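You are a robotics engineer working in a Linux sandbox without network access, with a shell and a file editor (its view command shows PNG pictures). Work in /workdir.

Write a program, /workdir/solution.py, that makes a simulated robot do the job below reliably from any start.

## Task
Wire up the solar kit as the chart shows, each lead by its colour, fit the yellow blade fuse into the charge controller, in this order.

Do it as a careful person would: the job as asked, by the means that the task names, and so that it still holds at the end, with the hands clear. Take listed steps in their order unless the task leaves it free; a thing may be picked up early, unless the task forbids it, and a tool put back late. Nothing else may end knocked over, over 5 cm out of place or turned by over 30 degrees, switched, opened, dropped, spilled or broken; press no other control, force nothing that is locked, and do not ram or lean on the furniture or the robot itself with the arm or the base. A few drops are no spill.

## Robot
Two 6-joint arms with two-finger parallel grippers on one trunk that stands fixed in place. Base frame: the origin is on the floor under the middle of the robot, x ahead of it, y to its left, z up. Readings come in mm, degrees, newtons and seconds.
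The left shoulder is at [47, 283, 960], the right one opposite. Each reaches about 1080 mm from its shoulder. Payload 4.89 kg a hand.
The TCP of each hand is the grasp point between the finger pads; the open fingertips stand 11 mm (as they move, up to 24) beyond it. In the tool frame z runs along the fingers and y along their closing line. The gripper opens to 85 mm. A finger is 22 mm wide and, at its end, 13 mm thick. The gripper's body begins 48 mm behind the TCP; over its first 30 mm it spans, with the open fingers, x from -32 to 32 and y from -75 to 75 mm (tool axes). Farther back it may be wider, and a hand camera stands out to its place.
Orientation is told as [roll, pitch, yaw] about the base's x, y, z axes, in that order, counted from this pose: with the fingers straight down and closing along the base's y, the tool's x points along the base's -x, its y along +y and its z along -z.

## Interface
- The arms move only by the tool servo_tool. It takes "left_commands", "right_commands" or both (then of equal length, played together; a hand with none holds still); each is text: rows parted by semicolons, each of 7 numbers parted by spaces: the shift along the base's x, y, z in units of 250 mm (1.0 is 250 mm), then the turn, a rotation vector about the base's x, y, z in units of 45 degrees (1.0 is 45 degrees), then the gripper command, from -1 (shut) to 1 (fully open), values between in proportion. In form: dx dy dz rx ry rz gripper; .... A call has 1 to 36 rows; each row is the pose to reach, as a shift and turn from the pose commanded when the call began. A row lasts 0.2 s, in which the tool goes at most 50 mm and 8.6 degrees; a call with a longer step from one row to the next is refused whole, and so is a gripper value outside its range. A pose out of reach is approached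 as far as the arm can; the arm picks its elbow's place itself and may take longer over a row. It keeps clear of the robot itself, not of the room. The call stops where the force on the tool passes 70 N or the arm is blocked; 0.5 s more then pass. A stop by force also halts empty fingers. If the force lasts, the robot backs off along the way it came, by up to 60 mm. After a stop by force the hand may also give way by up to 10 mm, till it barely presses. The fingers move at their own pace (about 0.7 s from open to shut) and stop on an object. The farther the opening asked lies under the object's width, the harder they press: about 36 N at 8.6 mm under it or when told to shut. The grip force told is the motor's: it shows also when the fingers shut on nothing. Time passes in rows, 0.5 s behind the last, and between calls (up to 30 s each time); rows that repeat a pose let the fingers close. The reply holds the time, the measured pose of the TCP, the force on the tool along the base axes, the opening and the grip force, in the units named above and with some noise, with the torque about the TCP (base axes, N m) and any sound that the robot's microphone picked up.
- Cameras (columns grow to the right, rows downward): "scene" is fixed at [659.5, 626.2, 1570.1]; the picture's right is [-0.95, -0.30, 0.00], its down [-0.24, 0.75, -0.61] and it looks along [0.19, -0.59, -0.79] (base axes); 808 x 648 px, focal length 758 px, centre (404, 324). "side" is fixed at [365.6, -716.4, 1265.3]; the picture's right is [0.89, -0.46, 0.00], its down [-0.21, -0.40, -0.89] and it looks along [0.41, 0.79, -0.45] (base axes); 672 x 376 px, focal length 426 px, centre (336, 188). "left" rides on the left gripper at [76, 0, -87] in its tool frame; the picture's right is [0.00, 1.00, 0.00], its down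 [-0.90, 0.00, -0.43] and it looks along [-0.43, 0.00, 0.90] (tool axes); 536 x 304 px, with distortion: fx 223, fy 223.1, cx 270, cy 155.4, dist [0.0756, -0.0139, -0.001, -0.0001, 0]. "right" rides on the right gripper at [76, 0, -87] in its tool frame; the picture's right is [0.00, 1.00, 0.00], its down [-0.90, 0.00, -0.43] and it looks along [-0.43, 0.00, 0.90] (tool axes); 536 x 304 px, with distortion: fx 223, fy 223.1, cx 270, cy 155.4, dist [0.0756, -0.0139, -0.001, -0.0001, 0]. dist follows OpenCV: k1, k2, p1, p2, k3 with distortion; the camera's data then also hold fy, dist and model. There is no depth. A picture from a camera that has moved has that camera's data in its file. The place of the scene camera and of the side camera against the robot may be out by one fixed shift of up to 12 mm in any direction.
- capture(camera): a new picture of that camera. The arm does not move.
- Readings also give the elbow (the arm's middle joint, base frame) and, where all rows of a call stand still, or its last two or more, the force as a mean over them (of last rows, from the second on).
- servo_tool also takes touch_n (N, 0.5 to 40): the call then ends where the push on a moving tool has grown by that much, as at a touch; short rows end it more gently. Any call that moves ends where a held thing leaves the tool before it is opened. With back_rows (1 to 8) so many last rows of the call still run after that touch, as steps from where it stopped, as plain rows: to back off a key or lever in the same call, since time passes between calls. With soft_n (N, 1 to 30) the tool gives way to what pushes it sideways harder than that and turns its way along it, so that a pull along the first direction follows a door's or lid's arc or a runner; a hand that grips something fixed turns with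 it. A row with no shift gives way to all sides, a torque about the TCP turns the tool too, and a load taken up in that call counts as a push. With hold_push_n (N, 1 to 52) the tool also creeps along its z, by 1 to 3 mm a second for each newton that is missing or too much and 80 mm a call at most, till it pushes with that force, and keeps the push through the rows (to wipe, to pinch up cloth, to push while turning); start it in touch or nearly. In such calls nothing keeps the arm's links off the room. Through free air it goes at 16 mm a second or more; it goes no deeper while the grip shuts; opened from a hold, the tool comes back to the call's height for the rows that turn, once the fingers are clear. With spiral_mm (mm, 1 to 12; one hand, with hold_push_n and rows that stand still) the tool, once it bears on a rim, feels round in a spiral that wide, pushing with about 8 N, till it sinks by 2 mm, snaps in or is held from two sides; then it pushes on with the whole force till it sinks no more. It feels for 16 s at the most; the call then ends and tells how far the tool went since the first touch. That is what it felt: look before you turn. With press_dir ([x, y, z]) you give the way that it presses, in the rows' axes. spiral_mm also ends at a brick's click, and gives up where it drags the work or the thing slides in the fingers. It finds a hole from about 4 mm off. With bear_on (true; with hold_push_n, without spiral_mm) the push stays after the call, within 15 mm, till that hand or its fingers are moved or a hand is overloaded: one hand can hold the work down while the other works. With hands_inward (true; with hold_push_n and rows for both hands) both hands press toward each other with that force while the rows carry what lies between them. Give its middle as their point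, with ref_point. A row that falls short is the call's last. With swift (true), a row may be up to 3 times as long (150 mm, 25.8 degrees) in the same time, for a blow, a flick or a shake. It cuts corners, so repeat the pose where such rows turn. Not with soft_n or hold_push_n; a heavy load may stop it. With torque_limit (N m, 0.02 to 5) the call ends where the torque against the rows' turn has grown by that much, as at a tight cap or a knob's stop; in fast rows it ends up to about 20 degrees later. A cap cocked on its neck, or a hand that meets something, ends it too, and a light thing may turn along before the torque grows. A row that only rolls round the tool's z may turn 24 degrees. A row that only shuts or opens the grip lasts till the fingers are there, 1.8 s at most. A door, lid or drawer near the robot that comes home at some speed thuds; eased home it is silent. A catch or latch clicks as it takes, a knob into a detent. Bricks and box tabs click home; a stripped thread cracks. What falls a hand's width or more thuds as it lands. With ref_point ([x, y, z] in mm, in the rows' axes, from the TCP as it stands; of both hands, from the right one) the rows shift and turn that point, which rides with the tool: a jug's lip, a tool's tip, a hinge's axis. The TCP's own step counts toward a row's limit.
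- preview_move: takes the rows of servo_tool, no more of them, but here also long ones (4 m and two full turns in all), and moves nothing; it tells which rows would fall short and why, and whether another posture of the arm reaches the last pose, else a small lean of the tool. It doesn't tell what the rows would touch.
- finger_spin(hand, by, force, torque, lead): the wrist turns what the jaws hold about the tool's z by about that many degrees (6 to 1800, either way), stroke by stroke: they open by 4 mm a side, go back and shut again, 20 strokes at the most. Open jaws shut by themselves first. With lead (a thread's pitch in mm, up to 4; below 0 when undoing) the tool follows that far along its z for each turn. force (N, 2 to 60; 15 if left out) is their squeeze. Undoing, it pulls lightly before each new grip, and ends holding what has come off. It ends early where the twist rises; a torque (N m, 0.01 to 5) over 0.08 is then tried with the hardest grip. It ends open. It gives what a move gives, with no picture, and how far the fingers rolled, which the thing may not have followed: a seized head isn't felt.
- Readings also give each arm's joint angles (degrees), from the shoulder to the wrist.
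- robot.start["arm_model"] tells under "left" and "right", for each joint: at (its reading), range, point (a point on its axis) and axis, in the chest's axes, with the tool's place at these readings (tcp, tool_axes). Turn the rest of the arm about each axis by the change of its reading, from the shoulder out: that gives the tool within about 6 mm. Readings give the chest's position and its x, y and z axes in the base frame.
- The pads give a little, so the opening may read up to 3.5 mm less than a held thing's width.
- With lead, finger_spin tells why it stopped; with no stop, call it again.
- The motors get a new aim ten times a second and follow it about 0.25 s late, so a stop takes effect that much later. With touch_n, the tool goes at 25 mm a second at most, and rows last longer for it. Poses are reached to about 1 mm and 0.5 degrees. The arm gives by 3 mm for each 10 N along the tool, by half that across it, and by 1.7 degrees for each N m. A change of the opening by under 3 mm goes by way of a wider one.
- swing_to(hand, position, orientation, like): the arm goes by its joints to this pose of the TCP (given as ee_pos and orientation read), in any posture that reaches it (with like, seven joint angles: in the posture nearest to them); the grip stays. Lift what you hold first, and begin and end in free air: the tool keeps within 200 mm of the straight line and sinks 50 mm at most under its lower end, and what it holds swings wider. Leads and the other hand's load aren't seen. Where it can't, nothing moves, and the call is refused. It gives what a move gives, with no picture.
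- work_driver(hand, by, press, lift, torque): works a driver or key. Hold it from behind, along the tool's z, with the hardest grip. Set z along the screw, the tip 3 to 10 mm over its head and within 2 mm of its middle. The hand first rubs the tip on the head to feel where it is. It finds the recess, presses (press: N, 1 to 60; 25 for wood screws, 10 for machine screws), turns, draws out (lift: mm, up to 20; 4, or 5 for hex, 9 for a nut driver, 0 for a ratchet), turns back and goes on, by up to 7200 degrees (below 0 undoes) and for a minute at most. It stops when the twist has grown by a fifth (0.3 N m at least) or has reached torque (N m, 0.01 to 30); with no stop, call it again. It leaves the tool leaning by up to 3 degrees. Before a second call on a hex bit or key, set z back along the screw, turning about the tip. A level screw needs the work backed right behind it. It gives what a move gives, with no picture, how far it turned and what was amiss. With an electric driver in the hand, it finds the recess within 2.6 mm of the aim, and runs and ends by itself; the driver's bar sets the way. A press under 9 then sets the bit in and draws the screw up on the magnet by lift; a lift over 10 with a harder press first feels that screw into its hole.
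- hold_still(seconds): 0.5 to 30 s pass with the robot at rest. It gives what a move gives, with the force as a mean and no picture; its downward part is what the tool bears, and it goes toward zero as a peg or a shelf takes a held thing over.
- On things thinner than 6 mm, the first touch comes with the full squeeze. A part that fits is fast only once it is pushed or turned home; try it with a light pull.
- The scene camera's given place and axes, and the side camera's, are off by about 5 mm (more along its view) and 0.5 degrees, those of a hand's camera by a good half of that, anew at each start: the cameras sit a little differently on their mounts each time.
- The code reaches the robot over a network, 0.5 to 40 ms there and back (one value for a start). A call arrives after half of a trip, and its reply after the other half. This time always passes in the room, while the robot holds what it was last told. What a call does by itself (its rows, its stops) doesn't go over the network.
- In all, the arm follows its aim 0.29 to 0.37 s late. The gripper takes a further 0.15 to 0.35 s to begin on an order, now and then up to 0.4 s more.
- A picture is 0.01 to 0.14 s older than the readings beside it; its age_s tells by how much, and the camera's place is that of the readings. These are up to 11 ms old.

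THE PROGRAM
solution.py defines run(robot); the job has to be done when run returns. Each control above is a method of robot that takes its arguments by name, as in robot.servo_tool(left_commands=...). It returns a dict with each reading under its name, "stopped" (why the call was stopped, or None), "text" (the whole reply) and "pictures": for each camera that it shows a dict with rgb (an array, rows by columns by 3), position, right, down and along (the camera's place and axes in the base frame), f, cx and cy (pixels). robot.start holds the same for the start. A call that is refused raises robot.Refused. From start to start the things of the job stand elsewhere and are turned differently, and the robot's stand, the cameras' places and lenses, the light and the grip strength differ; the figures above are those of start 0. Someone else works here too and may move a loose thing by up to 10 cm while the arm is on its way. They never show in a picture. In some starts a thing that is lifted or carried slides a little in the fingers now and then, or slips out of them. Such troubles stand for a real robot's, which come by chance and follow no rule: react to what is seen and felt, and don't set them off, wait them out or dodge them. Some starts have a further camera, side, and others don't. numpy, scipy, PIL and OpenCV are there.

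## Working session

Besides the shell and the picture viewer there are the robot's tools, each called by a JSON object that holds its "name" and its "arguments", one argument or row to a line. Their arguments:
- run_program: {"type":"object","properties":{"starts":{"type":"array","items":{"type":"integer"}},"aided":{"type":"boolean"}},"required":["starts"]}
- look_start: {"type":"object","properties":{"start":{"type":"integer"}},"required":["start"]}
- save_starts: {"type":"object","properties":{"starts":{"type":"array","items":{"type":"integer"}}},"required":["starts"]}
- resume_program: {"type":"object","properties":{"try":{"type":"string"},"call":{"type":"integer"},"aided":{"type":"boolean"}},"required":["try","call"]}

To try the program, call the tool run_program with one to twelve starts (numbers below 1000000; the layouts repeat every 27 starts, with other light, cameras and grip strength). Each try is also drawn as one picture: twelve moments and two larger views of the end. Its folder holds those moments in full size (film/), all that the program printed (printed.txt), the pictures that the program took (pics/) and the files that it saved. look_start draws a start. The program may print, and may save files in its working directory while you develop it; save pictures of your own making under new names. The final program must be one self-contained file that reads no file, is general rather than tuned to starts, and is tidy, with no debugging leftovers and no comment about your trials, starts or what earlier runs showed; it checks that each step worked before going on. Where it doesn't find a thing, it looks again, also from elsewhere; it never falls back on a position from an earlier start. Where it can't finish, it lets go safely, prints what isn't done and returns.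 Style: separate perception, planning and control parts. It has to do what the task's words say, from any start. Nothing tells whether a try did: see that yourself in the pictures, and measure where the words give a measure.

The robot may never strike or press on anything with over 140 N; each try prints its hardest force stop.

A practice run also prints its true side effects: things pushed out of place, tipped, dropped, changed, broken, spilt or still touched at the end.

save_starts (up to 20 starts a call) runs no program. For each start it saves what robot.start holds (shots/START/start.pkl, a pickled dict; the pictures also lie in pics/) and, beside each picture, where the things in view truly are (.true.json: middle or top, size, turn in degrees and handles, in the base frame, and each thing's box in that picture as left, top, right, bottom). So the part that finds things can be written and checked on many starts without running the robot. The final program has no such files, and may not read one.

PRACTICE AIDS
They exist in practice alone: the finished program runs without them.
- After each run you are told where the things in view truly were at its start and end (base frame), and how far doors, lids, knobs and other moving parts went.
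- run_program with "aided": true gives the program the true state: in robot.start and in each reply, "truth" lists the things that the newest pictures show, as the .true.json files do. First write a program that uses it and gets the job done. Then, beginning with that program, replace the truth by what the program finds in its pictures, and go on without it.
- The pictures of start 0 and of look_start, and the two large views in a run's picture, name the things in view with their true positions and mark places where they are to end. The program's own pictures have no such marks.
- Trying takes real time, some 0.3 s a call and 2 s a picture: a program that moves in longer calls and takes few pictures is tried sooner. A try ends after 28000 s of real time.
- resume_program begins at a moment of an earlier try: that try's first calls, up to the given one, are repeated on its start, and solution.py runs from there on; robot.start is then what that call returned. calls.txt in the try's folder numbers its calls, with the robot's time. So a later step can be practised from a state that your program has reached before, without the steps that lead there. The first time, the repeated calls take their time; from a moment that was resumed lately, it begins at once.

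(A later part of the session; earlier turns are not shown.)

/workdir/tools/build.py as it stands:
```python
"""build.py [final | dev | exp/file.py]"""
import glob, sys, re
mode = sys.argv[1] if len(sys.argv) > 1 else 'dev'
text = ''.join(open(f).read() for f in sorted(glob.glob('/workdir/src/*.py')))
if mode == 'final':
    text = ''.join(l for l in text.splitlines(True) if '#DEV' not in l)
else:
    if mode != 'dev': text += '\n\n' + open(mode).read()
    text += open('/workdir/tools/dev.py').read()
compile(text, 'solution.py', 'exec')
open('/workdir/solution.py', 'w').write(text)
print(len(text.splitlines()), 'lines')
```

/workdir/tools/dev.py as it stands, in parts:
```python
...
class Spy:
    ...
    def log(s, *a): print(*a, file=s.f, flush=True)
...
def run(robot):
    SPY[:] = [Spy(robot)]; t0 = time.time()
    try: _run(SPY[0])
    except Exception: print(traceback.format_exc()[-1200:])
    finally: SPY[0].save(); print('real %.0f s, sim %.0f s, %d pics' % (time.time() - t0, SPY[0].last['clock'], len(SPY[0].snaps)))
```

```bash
                self._recover(thing)
            finally:
                self.arms.space.update(self.kit)
        return False

    def _draw_out(self, thing, clutter):
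        way = self.planner.dragging(thing, clutter)
        if way is None:
            raise Setback(f"the {thing.name} is out of the hands' reach")
        self.skills.drag(*way)
        self.bench.note(thing, thing.pose.shifted(way[2]))

    def _recover(self, thing):
        """After a setback, put down what is still in the hand and note where it should be looked for."""
        skills = self.skills
        if skills.grasp is None:
            return
        hand = skills.grasp.hand
        now = self.arms.pose(hand) @ skills.held
        place = self.planner.resting_place(thing, now)
        try:
            if skills.holding():
                skills.set_down(place)
            else:
                place = level_pose(vec(*now.p[:2], place.p[2]), now.heading)
        except Setback as setback:
            print(f"Setback: {setback}")
        if skills.grasp is not None:
            skills.grasp = None
            self.arms.grip(hand, 28.0 if thing.kind == "plug" else 60.0)
        self.bench.note(thing, place)

    def stow_fuse(self):
        """Lay the fuse on the controller, where no lead can cover it or sweep it away."""
        return self.handle(lambda: self.bench.find("fuse", "yellow")[0],
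                           lambda fuse, clutter, shunned: self.planner.for_fuse(fuse, clutter, shunned, fit=False),
                           None, lambda fuse: fuse.underside > self.kit.table + CASE_HEIGHT / 2)

    def open_sockets(self, port):
        return [socket for socket in ((port, port), ("controller", port)) if socket not in self.kit.seated]

    def connect(self, port):
        """Plug in what is still loose of the port's lead, the device's end first."""
        colour = self.wiring[port]
        for socket in self.open_sockets(port):
            loose = len(self.open_sockets(port))
            if not self.handle(lambda: outer_plug(self.bench.find("plug", colour, loose), self.kit),
                               lambda plug, clutter, shunned: self.planner.for_plug(plug, socket, clutter, shunned),
                               lambda: self.skills.plug_in(socket)):
                return

    def wire(self):
        def depth(port):
            plugs = self.bench.known("plug", self.wiring[port])
            return -max((self.kit.frame.to_local(plug.pose.p)[0] for plug in plugs), default=0.0)

        order = sorted(PORTS, key=depth)
        order = ["fan", "battery", "panel", "lamp"]  #DEV
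        for _ in range(2):
            for port in order:
                self.connect(port)

    def fit_fuse(self):
        self.fuse_fitted = self.handle(
            lambda: self.bench.find("fuse", "yellow")[0],
            lambda fuse, clutter, shunned: self.planner.for_fuse(fuse, clutter, shunned, fit=True), self.skills.fit_fuse)

    def withdraw(self):
        self.arms.travel({hand: self.arms.space.parking(hand) for hand in HANDS})


def run(robot):
    job = Job(robot)
    try:
        job.prepare()
        job.stow_fuse()
        job.wire()
        job.fit_fuse()
        for y in (200, -200): job.arms.view(None, job.kit.frame.to_world((-100, y, 0)), 330, 0, 0)  #DEV
    except Setback as setback:
        print(f"Given up: {setback}")
    job.withdraw()
    print("seated", len(job.kit.seated), "fuse", job.fuse_fitted)
E
python3 - <<'E'
def sub(p,a,b,n=1):
    s=open(p).read(); assert a in s,(p,a); open(p,'w').write(s.replace(a,b,n))
sub('src/00_head.py','import itertools\n','import heapq\nimport itertools\n')
sub('src/34_find_things.py','''    trust: float = 1.0

''','''    trust: float = 1.0
    view: View = None

    @property
    def name(self):
        return "fuse rest" if self.kind == "rest" else f"{self.colour} {self.kind}"

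    @property
    def extent(self):
        """Points of the thing's outline in its own frame, with what sticks out of it."""
        return np.vstack([box_corners(*self.box), *{"plug": [BARREL], "fuse": BLADES, "rest": []}[self.kind]])

''')
sub('src/34_find_things.py','300 / np.linalg.norm(sight))','300 / np.linalg.norm(sight), view)')
sub('src/34_find_things.py','''def merit(thing):''','''def find_on_controller(view, kit):
    """The fuse, in a list, if it lies on the controller's top."""
    sheet = Sheet(kit.frame.to_world((60, 0, CASE_HEIGHT + 7)), kit.frame.R[:, 0], kit.frame.R[:, 1], (120, 220), 1.25)
    bulk = cv2.blur(view.sample(view.layers["yellow"] * ~view.fingers, sheet.points), (13, 13))
    row, column = np.unravel_index(bulk.argmax(), bulk.shape)
    if bulk[row, column] < 0.6:
        return []
    fuse = fit_lying(view, kit, "fuse", "yellow", sheet.points[row, column] - (7 - FUSE_THICKNESS / 2) * UP)
    return [fuse] if fuse.match > 0.62 else []


def merit(thing):''')
sub('src/20_kit.py','''    def seat(self, socket):''','''    def fuse_seat(self, heading):
        """The pose of the fuse when it is home in its holder; it fits either way round."""
        return self.frame @ Pose(HOLDER_TOP + FUSE_LENGTH / 2 * UP, turn("z", heading) @ turn("y", 90))

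    def seat(self, socket):''')
sub('src/44_plans.py','''    def dragging(self''','''    def resting_place(self, thing, now):
        """Where to put a held thing down for a fresh grip: under where it is, clear of the kit."""
        local = self.kit.frame.to_local(now.p)
        if thing.kind == "fuse" and local[0] > -30:
            return self.kit.frame @ level_pose((30, 58, CASE_HEIGHT + FUSE_THICKNESS / 2), 40)
        x = np.clip(local[0], self.kit.table_front + 60, -110)
        return level_pose(self.kit.frame.to_world((x, local[1], HALF_HEIGHT[thing.kind])), now.heading)

    def dragging(self''')
sub('src/40_space.py','''    def route(self, hand, start, goal, opening, load=()):
        """Waypoints from start to goal, as straight as the kit allows; None if there is no way."""''','''    def route(self, hand, start, goal, opening, load=(), arch=0.0):
        """Waypoints from start to goal, as straight as the kit allows, or arched; None if there is no way."""''')
sub('src/40_space.py','''        tries = [[]] + [''','''        arched = [pose.shifted(0.15 * (other.p - pose.p) + arch * UP) for pose, other in ((start, goal), (goal, start))]
        tries = [arched] * (arch > 20) + [[]] + [''')
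sub('src/50_arms.py','''    def travel(self, goals, load=(), **options):
        """Take each hand to its goal by a route that keeps clear of the kit."""
        routes = {hand: self.space.route(hand, self.aim[hand], goal, max(self.opening(hand), self.width[hand]), load)
                  for hand, goal in goals.items()}''','''    def travel(self, goals, load=(), arch=0.0, **options):
        """Take each hand to its goal by a route that keeps clear of the kit."""
        routes = {hand: self.space.route(hand, self.aim[hand], goal, max(self.opening(hand), self.width[hand]), load, arch)
                  for hand, goal in goals.items()}''')
sub('src/50_arms.py','''    def settle(self''','''    def work_at(self, hand, goal, **options):
        """Take the hand to the goal, with the other hand parked out of its way."""
        other = HANDS[1 - HANDS.index(hand)]
        parking = self.space.parking(other)
        goals = {hand: goal}
        if np.linalg.norm(self.aim[other].p - parking.p) > 30:
            side = math.copysign(1.0, parking.p[1])
            goals[other] = parking
            if side * self.aim[other].p[1] - max(side * goal.p[1], side * self.aim[hand].p[1]) < 330:
                self.travel({other: goals.pop(other)}, rest=0)
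        self.travel(goals, **options)

    def view(self, hand, target, distance, heading=0.0, tilt=0.0, roll=0.0):
        """Look at the target with this hand, or the nearer one. Returns a list of one view, or none."""
        nearest = sorted(HANDS, key=lambda h: abs(self.space.arms[h].base[1] - target[1])
                         + 0.1 * np.linalg.norm(self.aim[h].p - target))
        for hand in [hand] if hand else nearest:
            goal = self.space.viewpoint(hand, target, distance, heading, tilt, roll, self.width[hand])
            if goal is not None:
                self.work_at(hand, goal, rest=4)
                return [self.look(hand)]
        return []

    def settle(self''')
s=open('src/32_find_kit.py').read()
i=s.index('def find_device(');j=s.index('def locate_socket')
s=s[:i]+'''def find_devices(views, frame):
    """Rough places of the devices' sockets, from the colours of their feet in the row; None if one is unseen."""
    sheet = face_sheet(frame, frame.to_world((0, 0, 9)), (1400, 10), 2.0)
    offsets = (np.arange(sheet.shape[1]) - sheet.middle[0]) * sheet.pitch
    weights = [view.sample(~view.fingers, sheet.points)
               * np.maximum(unit(sheet.points - view.pose.p) @ frame.R[:, 0], 0) ** 4 for view in views]
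    taken, places = [(0.0, DEVICE_BOXES["controller"][0][1][1])], {}
    for device, layer in (("battery", "green"), ("fan", "blue"), ("panel", "black"), ("lamp", "grey")):
        total = sum(view.sample(view.layers[layer], sheet.points) * weight for view, weight in zip(views, weights))
        share = total.mean(axis=0) / np.maximum(sum(weights).mean(axis=0), 1e-3)
        half = DEVICE_BOXES[device][0][1][1]
        cells = 2 * int(half / sheet.pitch) + 1
        score = np.convolve(share, np.r_[np.full(8, -1 / 32), np.full(cells, 1 / cells), np.full(8, -1 / 32)], "same")
        for middle, other_half in taken:
            score[np.abs(offsets - middle) < half + other_half] = 0
        if score.max() < 0.2:
            return None
        taken.append((offsets[score.argmax()], half))
        places[device] = frame.to_world((0, taken[-1][0], SOCKET_HEIGHT))
    return places


'''+s[j:]
open('src/32_find_kit.py','w').write(s)
E
echo 'def trace(*a): print(*a)
JOB=[]' >> tools/off.py
cat > tmp/lay2.py <<'E'
exec(open('/workdir/tools/off.py').read())
np.set_printoptions(precision=1,suppress=True,linewidth=170)
sp=Space(pickle.load(open('shots/0/start.pkl','rb')))
for f in sorted(glob.glob('runs/005_*/snaps.pkl'))[:5]:
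    L=pickle.load(open(f,'rb')); cams={}; V=[mkview(p,cams) for p in L]
    y0=[t for p in L for t in p['truth'] if t['name']=='charge controller'][0]['centre'][1]
    kit=Kit(level_pose([880,y0,740],0),table_front=-310)
    kit.sockets.update({(d,d):p for d,p in find_devices([v for v in V if v.name=='over'],kit.frame).items()})
    kit.sockets.update({("controller", port): mouth for port, mouth in zip(PORTS, port_mouths(kit.frame))})
    sp.update(kit); P=Planner(sp,kit); print(f,y0)
    th=distinct([t for v in V if v.name in('table','mid') for t in find_things(v,kit,COLOURS,kit.frame.to_world((-100,0,0)),(460,1100))],14)
    for t in th:
        t0=time.time(); c=Clutter(t.view,kit,t)
        if t.kind=='fuse': p=P.for_fuse(t,c,(),False)
        else:
            port=PORTS[COLOURS.index(t.colour)]; o=outer_plug([x for x in th if x.name==t.name],kit) is t
            p=P.for_plug(t,(port if o else 'controller',port),c,())
        print('  ',t.name,t.pose.p[:2],round(t.pose.heading),p and ('%.0f'%p.cost,p.grasp.hand,tuple(round(v,1) for v in p.grasp.style),p.place and (p.place.p,round(p.place.heading))),'%.1fs'%(time.time()-t0))
E
python3 tmp/lay2.py
```

```text
runs/005_start0/snaps.pkl 50.0
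   yellow plug [ 691.  -152.4] 62 ('0', 'right', (0, 0, 25, 0, -2, 14, 1.5), None) 0.3s
   yellow plug [ 652.  -131.1] 61 ('0', 'left', (0, 0, 25, 0, -2, 14, 1.5), None) 0.2s
   white plug [685.7 169.2] -69 ('0', 'left', (0, 0, 25, 0, -2, 14, 1.5), None) 0.3s
   white plug [644.7 150.3] -69 ('0', 'left', (0, 0, 25, 0, -2, 14, 1.5), None) 0.3s
   blue plug [811.1 151.7] -74 ('12', 'right', (0, 12, 5, 10, -2, 14, 1.5), None) 0.2s
   blue plug [853.5 161.7] -75 ('19', 'left', (0, 0, 25, 20, -2, 7, 1.5), None) 0.6s
   red plug [ 894.  -102.5] 108 ('26', 'right', (180, 0, 15, 10, 0, 7, 1.5), (array([805. , -77.5, 747. ]), 53)) 1.1s
   red plug [ 853.2 -120. ] 110 ('19', 'right', (0, 0, 0, -10, 0, 14, 1.5), (array([ 805., -120.,  747.]), 10)) 1.5s
   yellow fuse [ 946.2 -104.9] -38 None 0.7s
runs/005_start12/snaps.pkl 0.0
   yellow fuse [794. -80.] -101 ('15', 'right', (0, 0, 15, 0, 0, 14, 1.2), (array([910. , -58. , 806.5]), 40)) 0.4s
   yellow plug [ 657.9 -142.3] 69 ('0', 'right', (0, 0, 25, 0, -2, 14, 1.5), None) 0.2s
   yellow plug [ 616.1 -125.8] 70 ('0', 'left', (0, 0, 25, 0, -2, 14, 1.5), None) 0.2s
   blue plug [802.6  94.1] -89 ('9', 'right', (0, 0, 5, 10, -2, 14, 1.5), None) 0.2s
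   white plug [691.3 189.5] -102 ('0', 'left', (0, 0, 25, 0, -2, 14, 1.5), None) 0.2s
   blue plug [847.6  94.6] -89 ('11', 'left', (0, 12, 15, 10, -2, 14, 1.5), None) 0.3s
   white plug [647.1 199.2] -102 ('0', 'left', (0, 0, 25, 0, -2, 14, 1.5), None) 0.2s
   red plug [ 867.4 -133. ] 81 ('17', 'right', (0, 0, 0, 0, 0, 14, 1.5), (array([ 805., -133.,  747.]), 0)) 0.7s
   red plug [ 911.9 -139.5] 80 ('16', 'right', (0, -12, 5, -10, -2, 7, 1.5), None) 0.4s
runs/005_start16/snaps.pkl 0.0
   white plug [754.7 -14. ] -81 ('0', 'right', (0, 0, 25, 0, -2, 14, 1.5), None) 0.2s
   white plug [710.2 -20.6] -81 ('0', 'right', (0, 0, 25, 0, -2, 14, 1.5), None) 0.2s
   red plug [ 719.1 -110.6] 100 ('0', 'right', (0, 0, 25, 0, -2, 14, 1.5), None) 0.2s
   red plug [ 763.5 -103.5] 99 ('0', 'right', (0, 0, 25, 0, -2, 14, 1.5), None) 0.2s
   blue plug [818.3 -40.9] -66 ('0', 'right', (0, 0, 25, 0, -2, 14, 1.5), None) 0.2s
   blue plug [859.8 -23.6] -65 ('29', 'right', (90, -12, 25, 0, -4, 12, 6.2), (array([ 680. , -148.6,  747. ]), 0)) 0.9s
   yellow plug [663.   -0.2] 81 ('0', 'right', (0, 0, 25, 0, -2, 14, 1.5), None) 0.2s
   yellow fuse [ 893.3 -153.7] -162 ('24', 'right', (90, -12, 15, 0, -1, 12, 5.4), (array([910. , -58. , 806.5]), -40)) 0.7s
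   yellow plug [616.4  11.4] 81 ('0', 'left', (0, 0, 25, 0, -2, 14, 1.5), None) 0.2s
runs/005_start19/snaps.pkl 200.0
   white plug [675.3 335.7] -96 ('0', 'left', (0, 0, 25, 0, -2, 14, 1.5), None) 0.3s
   yellow plug [692.9  70.7] 73 ('0', 'left', (0, 0, 25, 0, -2, 14, 1.5), None) 0.2s
   white plug [631.8 341.1] -97 ('0', 'left', (0, 0, 25, 0, -2, 14, 1.5), None) 0.2s
   yellow plug [650.5  83.5] 73 ('0', 'left', (0, 0, 25, 0, -2, 14, 1.5), None) 0.1s
   yellow fuse [861.8 320.7] -85 ('21', 'left', (90, 0, 25, 0, -1, 12, 5.6), (array([910. , 142. , 806.5]), -40)) 1.1s
   red plug [806.6 118.8] 121 ('2', 'left', (0, 0, 15, 0, -2, 14, 1.5), None) 0.2s
   red plug [844.  141.7] 121 ('21', 'left', (0, 0, -15, -10, 0, 14, 1.5), (array([805. , 191.7, 747. ]), 21)) 0.5s
   blue plug [846.9 406.5] -60 ('6', 'left', (0, 12, 35, 0, -2, 14, 1.5), None) 0.2s
   blue plug [811.2 380. ] -61 ('0', 'left', (0, 0, 25, 0, -2, 14, 1.5), None) 0.2sTraceback (most recent call last):
  File "/workdir/tmp/lay2.py", line 8, in <module>
    kit.sockets.update({(d,d):p for d,p in find_devices([v for v in V if v.name=='over'],kit.frame).items()})
                                           ^^^^^^^^^^^^^^^^^^^^^^^^^^^^^^^^^^^^^^^^^^^^^^^^^^^^^^^^^^^^^^
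AttributeError: 'NoneType' object has no attribute 'items'
```

```bash
cd /workdir; python3 tools/build.py dev
```

```text
1865 lines
```

{"name": "run_program", "arguments": {
  "starts": [15,13,17,5],
  "aided": true
}}

```text
start 15: the program ran to its end; ended at 201 s after 91 calls; force stops 0; side effects: so blue lead b is still touched; picture: runs/007_start15/film.png
truly, at the start (base frame, mm): yellow kit lead middle [637.0, -254.0, 743.0]; yellow barrel plug middle [613.0, -93.0, 747.0], turned 91.0 degrees; yellow barrel plug middle [657.0, -93.0, 747.0], turned 76.0 degrees; red kit lead middle [766.0, -308.0, 743.0]; red barrel plug middle [769.0, -146.0, 747.0], turned 109.0 degrees; red barrel plug middle [812.0, -152.0, 747.0], turned 58.0 degrees; white kit lead middle [568.0, 243.0, 733.0]; white barrel plug middle [633.0, 96.0, 747.0], turned -121.0 degrees; white barrel plug middle [670.0, 119.0, 747.0], turned -153.0 degrees; blue kit lead middle [700.0, 190.0, 743.0]; blue barrel plug middle [767.0, 43.0, 747.0], turned 139.0 degrees; blue barrel plug middle [804.0, 66.0, 747.0], turned 119.0 degrees; yellow blade fuse middle [844.0, -44.0, 744.0], turned -176.0 degrees; charge controller middle [941.0, 0.0, 779.0], turned -90.0 degrees; fuse rest middle [683.0, 0.0, 748.0], turned -112.0 degrees
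truly, at the end (base frame, mm): yellow kit lead middle [641.0, -259.0, 743.0]; yellow barrel plug middle [646.0, -107.0, 747.0], turned 146.0 degrees; yellow barrel plug middle [661.0, -93.0, 747.0], turned 168.0 degrees; red kit lead middle [766.0, -308.0, 743.0]; red barrel plug middle [769.0, -146.0, 747.0], turned 109.0 degrees; red barrel plug middle [812.0, -152.0, 747.0], turned 58.0 degrees; white kit lead middle [567.0, 207.0, 732.0]; white barrel plug middle [640.0, 81.0, 747.0], turned -109.0 degrees; white barrel plug middle [666.0, 67.0, 747.0], turned -153.0 degrees; blue kit lead middle [693.0, -182.0, 762.0]; blue barrel plug middle [865.0, -375.0, 776.0], turned -37.0 degrees; blue barrel plug middle [729.0, 55.0, 801.0], turned -89.0 degrees; yellow blade fuse middle [912.0, 56.0, 810.0], turned -132.0 degrees; charge controller middle [941.0, 0.0, 779.0], turned -90.0 degrees; fuse rest middle [689.0, -23.0, 748.0], turned -99.0 degrees
           lambda: self.skills.plug_in(socket)):
                       ^^^^^^^^^^^^^^^^^^^^^^^^^^^^^^^^^^^^
  File "solution.py", line 1730, in handle
    finish()
    ~~~~~~^^
  File "solution.py", line 1791, in <lambda>
    lambda: self.skills.plug_in(socket)):
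            ~~~~~~~~~~~~~~~~~~~^^^^^^^^
  File "solution.py", line 1474, in plug_in
    self.carry(home().shifted(30 * UP - 125 * inward), rest=3)
    ~~~~~~~~~~^^^^^^^^^^^^^^^^^^^^^^^^^^^^^^^^^^^^^^^^^^^^^^^^
  File "solution.py", line 1437, in carry
    self.arms.travel({hand: goal}, self.load, arch, pace=32.0, rest=rest)
    ~~~~~~~~~~~~~~~~^^^^^^^^^^^^^^^^^^^^^^^^^^^^^^^^^^^^^^^^^^^^^^^^^^^^^
  File "solution.py", line 1322, in travel
    routes = {hand: self.space.route(hand, self.aim[hand], goal, max(self.opening(hand), self.width[hand]), load, arch)
                    ~~~~~~~~~~~~~~~~^^^^^^^^^^^^^^^^^^^^^^^^^^^^^^^^^^^^^^^^^^^^^^^^^^^^^^^^^^^^^^^^^^^^^^^^^^^^^^^^^^^
  File "solution.py", line 961, in route
    tries = [arched] * (arch > 20) + [[]] + [[aside(start, *way), aside(goal, *way)] for way in detours[1:]]
            ~~~~~~~~~^~~~~~~~~~~~~
TypeError: can't multiply sequence by non-int of type 'numpy.bool'

real 172 s, sim 202 s, 30 pics

start 13: the program ran to its end; ended at 148 s after 72 calls; force stops 0; side effects: so blue lead a is still touched; picture: runs/007_start13/film.png
truly, at the start (base frame, mm): yellow kit lead middle [591.0, -202.0, 741.0]; yellow barrel plug middle [643.0, -49.0, 747.0], turned -24.0 degrees; yellow barrel plug middle [682.0, -69.0, 747.0], turned -14.0 degrees; red kit lead middle [798.0, -206.0, 743.0]; red barrel plug middle [779.0, -45.0, 747.0], turned 117.0 degrees; red barrel plug middle [823.0, -46.0, 747.0], turned 66.0 degrees; white kit lead middle [598.0, 291.0, 742.0]; white barrel plug middle [625.0, 131.0, 747.0], turned 162.0 degrees; white barrel plug middle [667.0, 144.0, 747.0], turned 159.0 degrees; blue kit lead middle [801.0, 399.0, 743.0]; blue barrel plug middle [761.0,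 258.0, 747.0], turned 56.0 degrees; blue barrel plug middle [798.0, 235.0, 747.0], turned 61.0 degrees; yellow blade fuse middle [846.0, 108.0, 744.0], turned 42.0 degrees; charge controller middle [941.0, 100.0, 779.0], turned -90.0 degrees; fuse rest middle [742.0, 97.0, 748.0], turned -109.0 degrees
truly, at the end (base frame, mm): yellow kit lead middle [591.0, -202.0, 741.0]; yellow barrel plug middle [643.0, -49.0, 747.0], turned -24.0 degrees; yellow barrel plug middle [682.0, -69.0, 747.0], turned -14.0 degrees; red kit lead middle [798.0, -206.0, 743.0]; red barrel plug middle [779.0, -45.0, 747.0], turned 117.0 degrees; red barrel plug middle [823.0, -46.0, 747.0], turned 66.0 degrees; white kit lead middle [598.0, 291.0, 742.0]; white barrel plug middle [625.0, 131.0, 747.0], turned 162.0 degrees; white barrel plug middle [667.0, 144.0, 747.0], turned 159.0 degrees; blue kit lead middle [803.0, 402.0, 754.0]; blue barrel plug middle [769.0, 270.0, 802.0], turned -36.0 degrees; blue barrel plug middle [798.0, 235.0, 747.0], turned 62.0 degrees; yellow blade fuse middle [913.0, 164.0, 810.0], turned -51.0 degrees; charge controller middle [941.0, 100.0, 779.0], turned -90.0 degrees; fuse rest middle [742.0, 97.0, 748.0], turned -109.0 degrees; wiring chart middle [1140.0, 43.0, 873.0], turned -93.0 degrees

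                       ^^^^^^^^^^^^^^^^^^^^^^^^^^^^^^^^^^^^^^^^^^^^^^^^^^^^^^^^^^^^^^^^^^^^^^^^^^^^^^^^^^^^^
                       lambda: self.skills.plug_in(socket)):
                       ^^^^^^^^^^^^^^^^^^^^^^^^^^^^^^^^^^^^
  File "solution.py", line 1733, in handle
    self.skills.set_down(plan.place)
    ~~~~~~~~~~~~~~~~~~~~^^^^^^^^^^^^
  File "solution.py", line 1458, in set_down
    self.carry(backed_off(pose), rest=0)
    ~~~~~~~~~~^^^^^^^^^^^^^^^^^^^^^^^^^^
  File "solution.py", line 1437, in carry
    self.arms.travel({hand: goal}, self.load, arch, pace=32.0, rest=rest)
    ~~~~~~~~~~~~~~~~^^^^^^^^^^^^^^^^^^^^^^^^^^^^^^^^^^^^^^^^^^^^^^^^^^^^^
  File "solution.py", line 1322, in travel
    routes = {hand: self.space.route(hand, self.aim[hand], goal, max(self.opening(hand), self.width[hand]), load, arch)
                    ~~~~~~~~~~~~~~~~^^^^^^^^^^^^^^^^^^^^^^^^^^^^^^^^^^^^^^^^^^^^^^^^^^^^^^^^^^^^^^^^^^^^^^^^^^^^^^^^^^^
  File "solution.py", line 961, in route
    tries = [arched] * (arch > 20) + [[]] + [[aside(start, *way), aside(goal, *way)] for way in detours[1:]]
            ~~~~~~~~~^~~~~~~~~~~~~
TypeError: can't multiply sequence by non-int of type 'numpy.bool'

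real 125 s, sim 148 s, 27 pics

start 17: the program ran to its end; ended at 251 s after 114 calls; force stops 0; side effects: so blue lead b is still touched; picture: runs/007_start17/film.png
truly, at the start (base frame, mm): yellow kit lead middle [609.0, -138.0, 743.0]; yellow barrel plug middle [648.0, 19.0, 747.0], turned 21.0 degrees; yellow barrel plug middle [689.0, 3.0, 747.0], turned 22.0 degrees; red kit lead middle [672.0, -262.0, 743.0]; red barrel plug middle [724.0, -108.0, 747.0], turned 91.0 degrees; red barrel plug middle [763.0, -128.0, 747.0], turned 41.0 degrees; white kit lead middle [741.0, 327.0, 745.0]; white barrel plug middle [661.0, 187.0, 747.0], turned -144.0 degrees; white barrel plug middle [701.0, 171.0, 747.0], turned -113.0 degrees; blue kit lead middle [748.0, 294.0, 743.0]; blue barrel plug middle [753.0, 132.0, 747.0], turned -171.0 degrees; blue barrel plug middle [796.0, 138.0, 747.0], turned 149.0 degrees; yellow blade fuse middle [831.0, -35.0, 744.0], turned 125.0 degrees; charge controller middle [941.0, 0.0, 779.0], turned -90.0 degrees
truly, at the end (base frame, mm): yellow kit lead middle [618.0, -145.0, 743.0]; yellow barrel plug middle [648.0, 19.0, 747.0], turned 5.0 degrees; yellow barrel plug middle [737.0, -25.0, 747.0], turned 147.0 degrees; red kit lead middle [672.0, -262.0, 743.0]; red barrel plug middle [724.0, -108.0, 747.0], turned 80.0 degrees; red barrel plug middle [763.0, -128.0, 747.0], turned 41.0 degrees; white kit lead middle [749.0, 64.0, 773.0]; white barrel plug middle [615.0, 94.0, 747.0], turned 130.0 degrees; white barrel plug middle [610.0, 65.0, 747.0], turned 74.0 degrees; blue kit lead middle [750.0, -142.0, 762.0]; blue barrel plug middle [866.0, -375.0, 775.0], turned 77.0 degrees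; blue barrel plug middle [827.0, 61.0, 803.0], turned 37.0 degrees; yellow blade fuse middle [915.0, 61.0, 810.0], turned 127.0 degrees; charge controller middle [941.0, 0.0, 779.0], turned -90.0 degrees; fuse rest middle [786.0, 1.0, 748.0], turned -81.0 degrees; wiring chart middle [1179.0, -32.0, 873.0], turned -83.0 degrees
Setback: there is no clear way for the hand

                       ^^^^^^^^^^^^^^^^^^^^^^^^^^^^^^^^^^^^^^^^^^^^^^^^^^^^^^^^^^^^^^^^^^^^^^^^^^^^^^^^^^^^^
                       lambda: self.skills.plug_in(socket)):
                       ^^^^^^^^^^^^^^^^^^^^^^^^^^^^^^^^^^^^
  File "solution.py", line 1733, in handle
    self.skills.set_down(plan.place)
    ~~~~~~~~~~~~~~~~~~~~^^^^^^^^^^^^
  File "solution.py", line 1458, in set_down
    self.carry(backed_off(pose), rest=0)
    ~~~~~~~~~~^^^^^^^^^^^^^^^^^^^^^^^^^^
  File "solution.py", line 1437, in carry
    self.arms.travel({hand: goal}, self.load, arch, pace=32.0, rest=rest)
    ~~~~~~~~~~~~~~~~^^^^^^^^^^^^^^^^^^^^^^^^^^^^^^^^^^^^^^^^^^^^^^^^^^^^^
  File "solution.py", line 1322, in travel
    routes = {hand: self.space.route(hand, self.aim[hand], goal, max(self.opening(hand), self.width[hand]), load, arch)
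                    ~~~~~~~~~~~~~~~~^^^^^^^^^^^^^^^^^^^^^^^^^^^^^^^^^^^^^^^^^^^^^^^^^^^^^^^^^^^^^^^^^^^^^^^^^^^^^^^^^^^
  File "solution.py", line 961, in route
    tries = [arched] * (arch > 20) + [[]] + [[aside(start, *way), aside(goal, *way)] for way in detours[1:]]
            ~~~~~~~~~^~~~~~~~~~~~~
TypeError: can't multiply sequence by non-int of type 'numpy.bool'

real 244 s, sim 251 s, 35 pics

start 5: the program ran to its end; ended at 154 s after 75 calls; force stops 0; side effects: so blue lead a is still touched; picture: runs/007_start5/film.png
truly, at the start (base frame, mm): yellow kit lead middle [724.0, -325.0, 744.0]; yellow barrel plug middle [640.0, -185.0, 747.0], turned -60.0 degrees; yellow barrel plug middle [683.0, -169.0, 747.0], turned -66.0 degrees; red kit lead middle [731.0, -271.0, 744.0]; red barrel plug middle [795.0, -122.0, 747.0], turned 20.0 degrees; red barrel plug middle [833.0, -145.0, 747.0], turned 0.0 degrees; white kit lead middle [615.0, 179.0, 743.0]; white barrel plug middle [638.0, 18.0, 747.0], turned 116.0 degrees; white barrel plug middle [680.0, 30.0, 747.0], turned 103.0 degrees; blue kit lead middle [790.0, 364.0, 743.0]; blue barrel plug middle [790.0, 215.0, 747.0], turned 75.0 degrees; blue barrel plug middle [832.0, 205.0, 747.0], turned 78.0 degrees; yellow blade fuse middle [802.0, 100.0, 744.0], turned 35.0 degrees; charge controller middle [941.0, 0.0, 779.0], turned -90.0 degrees
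truly, at the end (base frame, mm): yellow kit lead middle [724.0, -325.0, 744.0]; yellow barrel plug middle [640.0, -185.0, 747.0], turned -60.0 degrees; yellow barrel plug middle [683.0, -169.0, 747.0], turned -66.0 degrees; red kit lead middle [731.0, -271.0, 744.0]; red barrel plug middle [795.0, -122.0, 747.0], turned 20.0 degrees; red barrel plug middle [833.0, -145.0, 747.0], turned 0.0 degrees; white kit lead middle [615.0, 179.0, 743.0]; white barrel plug middle [638.0, 18.0, 747.0], turned 116.0 degrees; white barrel plug middle [680.0, 30.0, 747.0], turned 103.0 degrees; blue kit lead middle [791.0, 367.0, 754.0]; blue barrel plug middle [795.0, 230.0, 801.0], turned 154.0 degrees; blue barrel plug middle [832.0, 205.0, 747.0], turned 81.0 degrees; yellow blade fuse middle [912.0, 62.0, 810.0], turned -50.0 degrees; charge controller middle [941.0, 0.0, 779.0], turned -90.0 degrees; fuse rest middle [755.0, 7.0, 748.0], turned -100.0 degrees; wiring chart middle [1169.0, 6.0, 873.0], turned -100.0 degrees

                       ^^^^^^^^^^^^^^^^^^^^^^^^^^^^^^^^^^^^^^^^^^^^^^^^^^^^^^^^^^^^^^^^^^^^^^^^^^^^^^^^^^^^^
                       lambda: self.skills.plug_in(socket)):
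                       ^^^^^^^^^^^^^^^^^^^^^^^^^^^^^^^^^^^^
  File "solution.py", line 1733, in handle
    self.skills.set_down(plan.place)
    ~~~~~~~~~~~~~~~~~~~~^^^^^^^^^^^^
  File "solution.py", line 1458, in set_down
    self.carry(backed_off(pose), rest=0)
    ~~~~~~~~~~^^^^^^^^^^^^^^^^^^^^^^^^^^
  File "solution.py", line 1437, in carry
    self.arms.travel({hand: goal}, self.load, arch, pace=32.0, rest=rest)
    ~~~~~~~~~~~~~~~~^^^^^^^^^^^^^^^^^^^^^^^^^^^^^^^^^^^^^^^^^^^^^^^^^^^^^
  File "solution.py", line 1322, in travel
    routes = {hand: self.space.route(hand, self.aim[hand], goal, max(self.opening(hand), self.width[hand]), load, arch)
                    ~~~~~~~~~~~~~~~~^^^^^^^^^^^^^^^^^^^^^^^^^^^^^^^^^^^^^^^^^^^^^^^^^^^^^^^^^^^^^^^^^^^^^^^^^^^^^^^^^^^
  File "solution.py", line 961, in route
    tries = [arched] * (arch > 20) + [[]] + [[aside(start, *way), aside(goal, *way)] for way in detours[1:]]
            ~~~~~~~~~^~~~~~~~~~~~~
TypeError: can't multiply sequence by non-int of type 'numpy.bool'

real 130 s, sim 154 s, 28 pics
```

```bash
cd /workdir
python3 - <<'E'
def sub(p,a,b,n=1):
    s=open(p).read(); assert a in s,(p,a); open(p,'w').write(s.replace(a,b,n))
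sub('src/40_space.py','[arched] * (arch > 20) + [[]] + [','([arched, []] if arch > 20 else [[]]) + [')
sub('tools/dev.py',"except Exception: print(traceback.format_exc()[-1200:])","except Exception: SPY[0].log(traceback.format_exc()); print('CRASH', traceback.format_exc().splitlines()[-1])")
E
for s in 15 13 5; do grep -v '^#' runs/007_start$s/trace.txt | cut -c1-330 | sed 's/array//g; s/np.float64//g' | grep -v stock; echo; done;  grep -v '^#' runs/007_start17/trace.txt | cut -c1-330 | sed 's/array//g; s/np.float64//g' | tail -22; tail -16 runs/007_start15/trace.txt | grep '^#' | cut -c1-300
```

```text
    frame [879.4   0.2 739.2] -0.09 {'bat': ([879.4, 215.3, 775.3]), 'fan': ([ 879.4, -374.9,  775. ]), 'pan': ([879.7, 385.3, 775.2]), 'lam': ([ 879.6, -219.8,  775.1])} [(([-1.8, -0.6, -1. ]), ([-0.1,  0.1,  0. ])), (([ 1.4, -0.2, -1.3]), ([-0.1, -0.1, -0.4]))]
    chart {'battery': 'red', 'panel': 'yellow', 'fan': 'blue', 'lamp': 'white'}
    sight [('yellow fuse', ([844.2, -38.4, 743.7]), -86, 0.93, (1.33))]
    plan yellow fuse ('21', 'right', (90, 0, 25, 0, -1, 12, 5.6), (([909.5,  58.1, 805.7]), -40))
    refit [844.1 -38.2 744.2] [-0.1  0.2  0.5] h-85 dh1 pitch-4 m0.94
    sight [('yellow fuse', ([912.1,  59.7, 805.7]), 138, 0.9, (1.16))]
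    sight [('blue plug', ([766.4,  43.3, 746.2]), -57, 0.9, (1.38)), ('blue plug', ([803.4,  67.1, 746.2]), -58, 0.86, (1.25))]
    plan blue plug ('0', 'right', (0, 0, 25, 0, -2, 14, 1.5), None)
    refit [766.5  43.2 745.9] [ 0.  -0.1 -0.3] h-58 dh-1 pitch1 m0.83
    held [-3.5  0.  -1.7] [-0.  -0.1 -0. ] m0.86
    touch at [-6.8 -0.4 -1.6]
    spiral to [ 3.3 -0.6  3. ]
    sight [('blue plug', ([751.1,  66.3, 746.2]), 27, 0.91, (1.45))]
    plan blue plug ('0', 'left', (0, 0, 25, 0, -2, 14, 1.5), None)
    refit [751.2  66.5 745.8] [ 0.1  0.2 -0.4] h28 dh1 pitch0 m0.80

    frame [879.7  99.4 739.5] 0.11 {'bat': ([880.1, 314.4, 775.6]), 'fan': ([ 879.8, -275.7,  775.2]), 'pan': ([879.3, 484.3, 775.7]), 'lam': ([ 878.9, -120.8,  775.8])} [(([ 1.4, -1.5, -2.1]), ([-0.2,  0.2, -0.1])), (([-1.8, -0.4, -5.1]), ([-0.2,  0.2,  0.1]))]
    chart {'battery': 'red', 'panel': 'yellow', 'fan': 'blue', 'lamp': 'white'}
    sight [('yellow fuse', ([850.2, 102.9, 744. ]), 132, 0.96, (1.31))]
    plan yellow fuse ('22', 'left', (270, 0, 25, 0, -4, 12, 4.2), (([909.6, 157.4, 806. ]), 40))
    refit [849.9 103.2 745.1] [-0.3  0.2  1.1] h132 dh-0 pitch-1 m0.91
    sight [('yellow fuse', ([912.1, 160.1, 806. ]), 40, 0.91, (1.23))]
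    sight [('blue plug', ([761.1, 257.1, 746.5]), -121, 0.88, (1.38)), ('blue plug', ([798.8, 234.4, 746.5]), -122, 0.85, (1.24))]
    plan blue plug ('15', 'left', (0, 0, 15, 0, 0, 14, 1.5), (([729.5, 232.1, 746.5]), -21))
    refit [761.  257.1 746.4] [-0.1 -0.  -0.1] h-121 dh-0 pitch-0 m0.86

    frame [879.7   0.1 739.3] 0.02 {'bat': ([879.4, 215. , 775.8]), 'fan': ([ 879.3, -375. ,  775.3]), 'pan': ([879.7, 385. , 775.5]), 'lam': ([ 879.3, -220. ,  775.3])} [(([ 0.9, -1.1, -2.6]), ([ 0.1, -0. ,  0. ])), (([ 2.5,  1.2, -3. ]), ([-0.1,  0.1,  0.1]))]
    chart {'battery': 'red', 'panel': 'yellow', 'fan': 'blue', 'lamp': 'white'}
    sight [('yellow fuse', ([805.4,  96.6, 743.8]), 125, 0.94, (0.93))]
    plan yellow fuse ('15', 'left', (0, 0, 15, 0, 0, 14, 1.2), (([909.7,  58.1, 805.8]), 40))
    refit [804.8  96.2 746. ] [-0.6 -0.4  2.2] h125 dh0 pitch-8 m0.93
    sight [('yellow fuse', ([912.9,  58.6, 805.8]), 41, 0.9, (1.13))]
    sight [('blue plug', ([790.2, 215.8, 746.3]), -104, 0.88, (1.38)), ('blue plug', ([833.2, 205. , 746.3]), -103, 0.86, (1.24))]
    plan blue plug ('14', 'left', (0, 0, 15, 0, 0, 14, 1.5), (([779.6, 190.8, 746.3]), -4))
    refit [789.9 215.8 746.6] [-0.2 -0.1  0.2] h-104 dh0 pitch-0 m0.86

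    frame [879.3   0.2 739.6] -0.25 {'bat': ([879.4, 215.3, 775.7]), 'fan': ([ 879.4, -374.5,  775.2]), 'pan': ([880. , 385.7, 775.7]), 'lam': ([ 880.1, -219.4,  775.2])} [(([ 1.8, -1.7,  1.4]), ([-0.2, -0.2, -0.1])), (([-0.8,  3.6,  2.7]), ([ 0.2, -0.4, -0. ]))]
    chart {'battery': 'red', 'panel': 'yellow', 'fan': 'blue', 'lamp': 'white'}
    stock -308.0000000000001 [('red plug', ([ 724.3, -108.7,  746.6]), 63, 0.89), ('white plug', ([700.3, 170.6, 746.6]), -104, 0.85), ('white plug', ([660. , 186.5, 746.6]), -105, 0.82), ('red plug', ([ 763.9, -128.3,  746.6]), 63, 0.87), ('fuse rest', ([788.8,  -2.8, 747.6]), 7, 0.98), ('blue plug', ar
    sight [('yellow fuse', ([827. , -37.1, 744.1]), 35, 0.96, (1.37))]
    plan yellow fuse ('21', 'right', (270, 0, 25, 0, -1, 12, 5.6), (([909.1, -57.9, 806.1]), 40))
    refit [826.5 -37.2 745.7] [-0.6 -0.1  1.6] h34 dh-0 pitch0 m0.82
    SETBACK there is no clear way for the hand
    sight [('yellow plug', ([688.3,   3.9, 746.6]), 68, 0.92, (0.81)), ('yellow fuse', ([774.2, -16.4, 744.1]), 36, 0.84, (1.35))]
    plan yellow fuse ('22', 'right', (0, 15, 15, 0, -8, 14, 1.2), (([909.6,  58.1, 806.1]), 40))
    refit [769.6 -16.3 760.5] [-4.6  0.1 16.5] h34 dh-2 pitch-0 m0.95
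    sight [('yellow fuse', ([915.3,  58. , 806.1]), 38, 0.9, (1.14))]
    sight [('blue plug', ([753.1, 132.8, 746.6]), -82, 0.89, (1.4)), ('blue plug', ([796.6, 138.7, 746.6]), -86, 0.87, (1.25))]
    plan blue plug ('6', 'right', (0, 0, 15, 10, -2, 14, 1.5), None)
    refit [753.4 132.6 746.1] [ 0.3 -0.2 -0.5] h-82 dh0 pitch-1 m0.85
    held [-0.6  0.   0.3] [ 0.   8.7 -0. ] m0.88
    touch at [-8.1 -0.5  1.2]
    spiral to [4.8 0.2 2.9]
    sight [('blue plug', ([842.1,  49. , 746.6]), -3, 0.76, (0.88))]
    sight [('blue plug', ([842.4,  50. , 746.6]), -2, 0.86, (1.25))]
    plan blue plug ('27', 'left', (0, -20, 15, 0, 13, 14, 1.5), (([804. , -74.9, 746.6]), 0))
    refit [842.5  49.9 746.9] [ 0.1 -0.1  0.4] h-2 dh0 pitch-0 m0.77
#81 t180.5 wire>connect>handle>plug_in>let_go>grip>hold R [853.7, -375.4, 796.5] [1, -21, 0] F [-0.2, -0.7, 0.8] o 28.0 g0 
#82 t182.2 wire>connect>handle>plug_in>let_go>move R [831.6, -375.5, 850.7] [1, -21, 0] F [0.0, -0.9, 0.9] o 28.0 g0 
#83 t187.1 wire>connect>handle>find>view>work_at>travel L [820.2, 65.8, 864.2] [0, 0, 0] F [0.7, 0.2, 0.2] o 27.6 g0 
#83 t187.1 wire>connect>handle>find>view>work_at>travel R [529.0, -548.9, 1079.6] [0, 0, 0] F [0.4, -0.1, 0.4] o 28.0 g0 
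#84 pic 28 left wire>connect>handle>find>view
#85 t190.8 wire>connect>handle>close_in>work_at>travel L [717.6, 47.9, 821.2] [0, -25, 27] F [0.1, 1.0, -0.4] o 27.6 g0 
#86 pic 29 left wire>connect>handle>close_in
#87 t193.8 wire>connect>handle>pick>settle>move L [732.2, 55.1, 788.4] [0, -25, 28] F [0.0, -0.4, 0.4] o 27.6 g0 
#88 t195.1 wire>connect>handle>pick>settle>move L [731.9, 56.2, 788.6] [0, -25, 28] F [-1.0, 0.4, 0.5] o 27.6 g0 
#89 t197.8 wire>connect>handle>pick>probe L [740.5, 60.2, 766.0] [0, -25, 28] F [-0.4, -0.3, 0.1] o 27.6 g0 
#90 t199.5 wire>connect>handle>pick>grip>hold L [740.4, 60.0, 766.5] [0, -25, 28] F [0.3, -0.4, 2.4] o 14.0 g27 
#91 t201.5 wire>connect>handle>pick>move L [717.9, 49.8, 820.8] [0, -25, 28] F [-0.5, -1.1, -0.4] o 14.0 g28 
```

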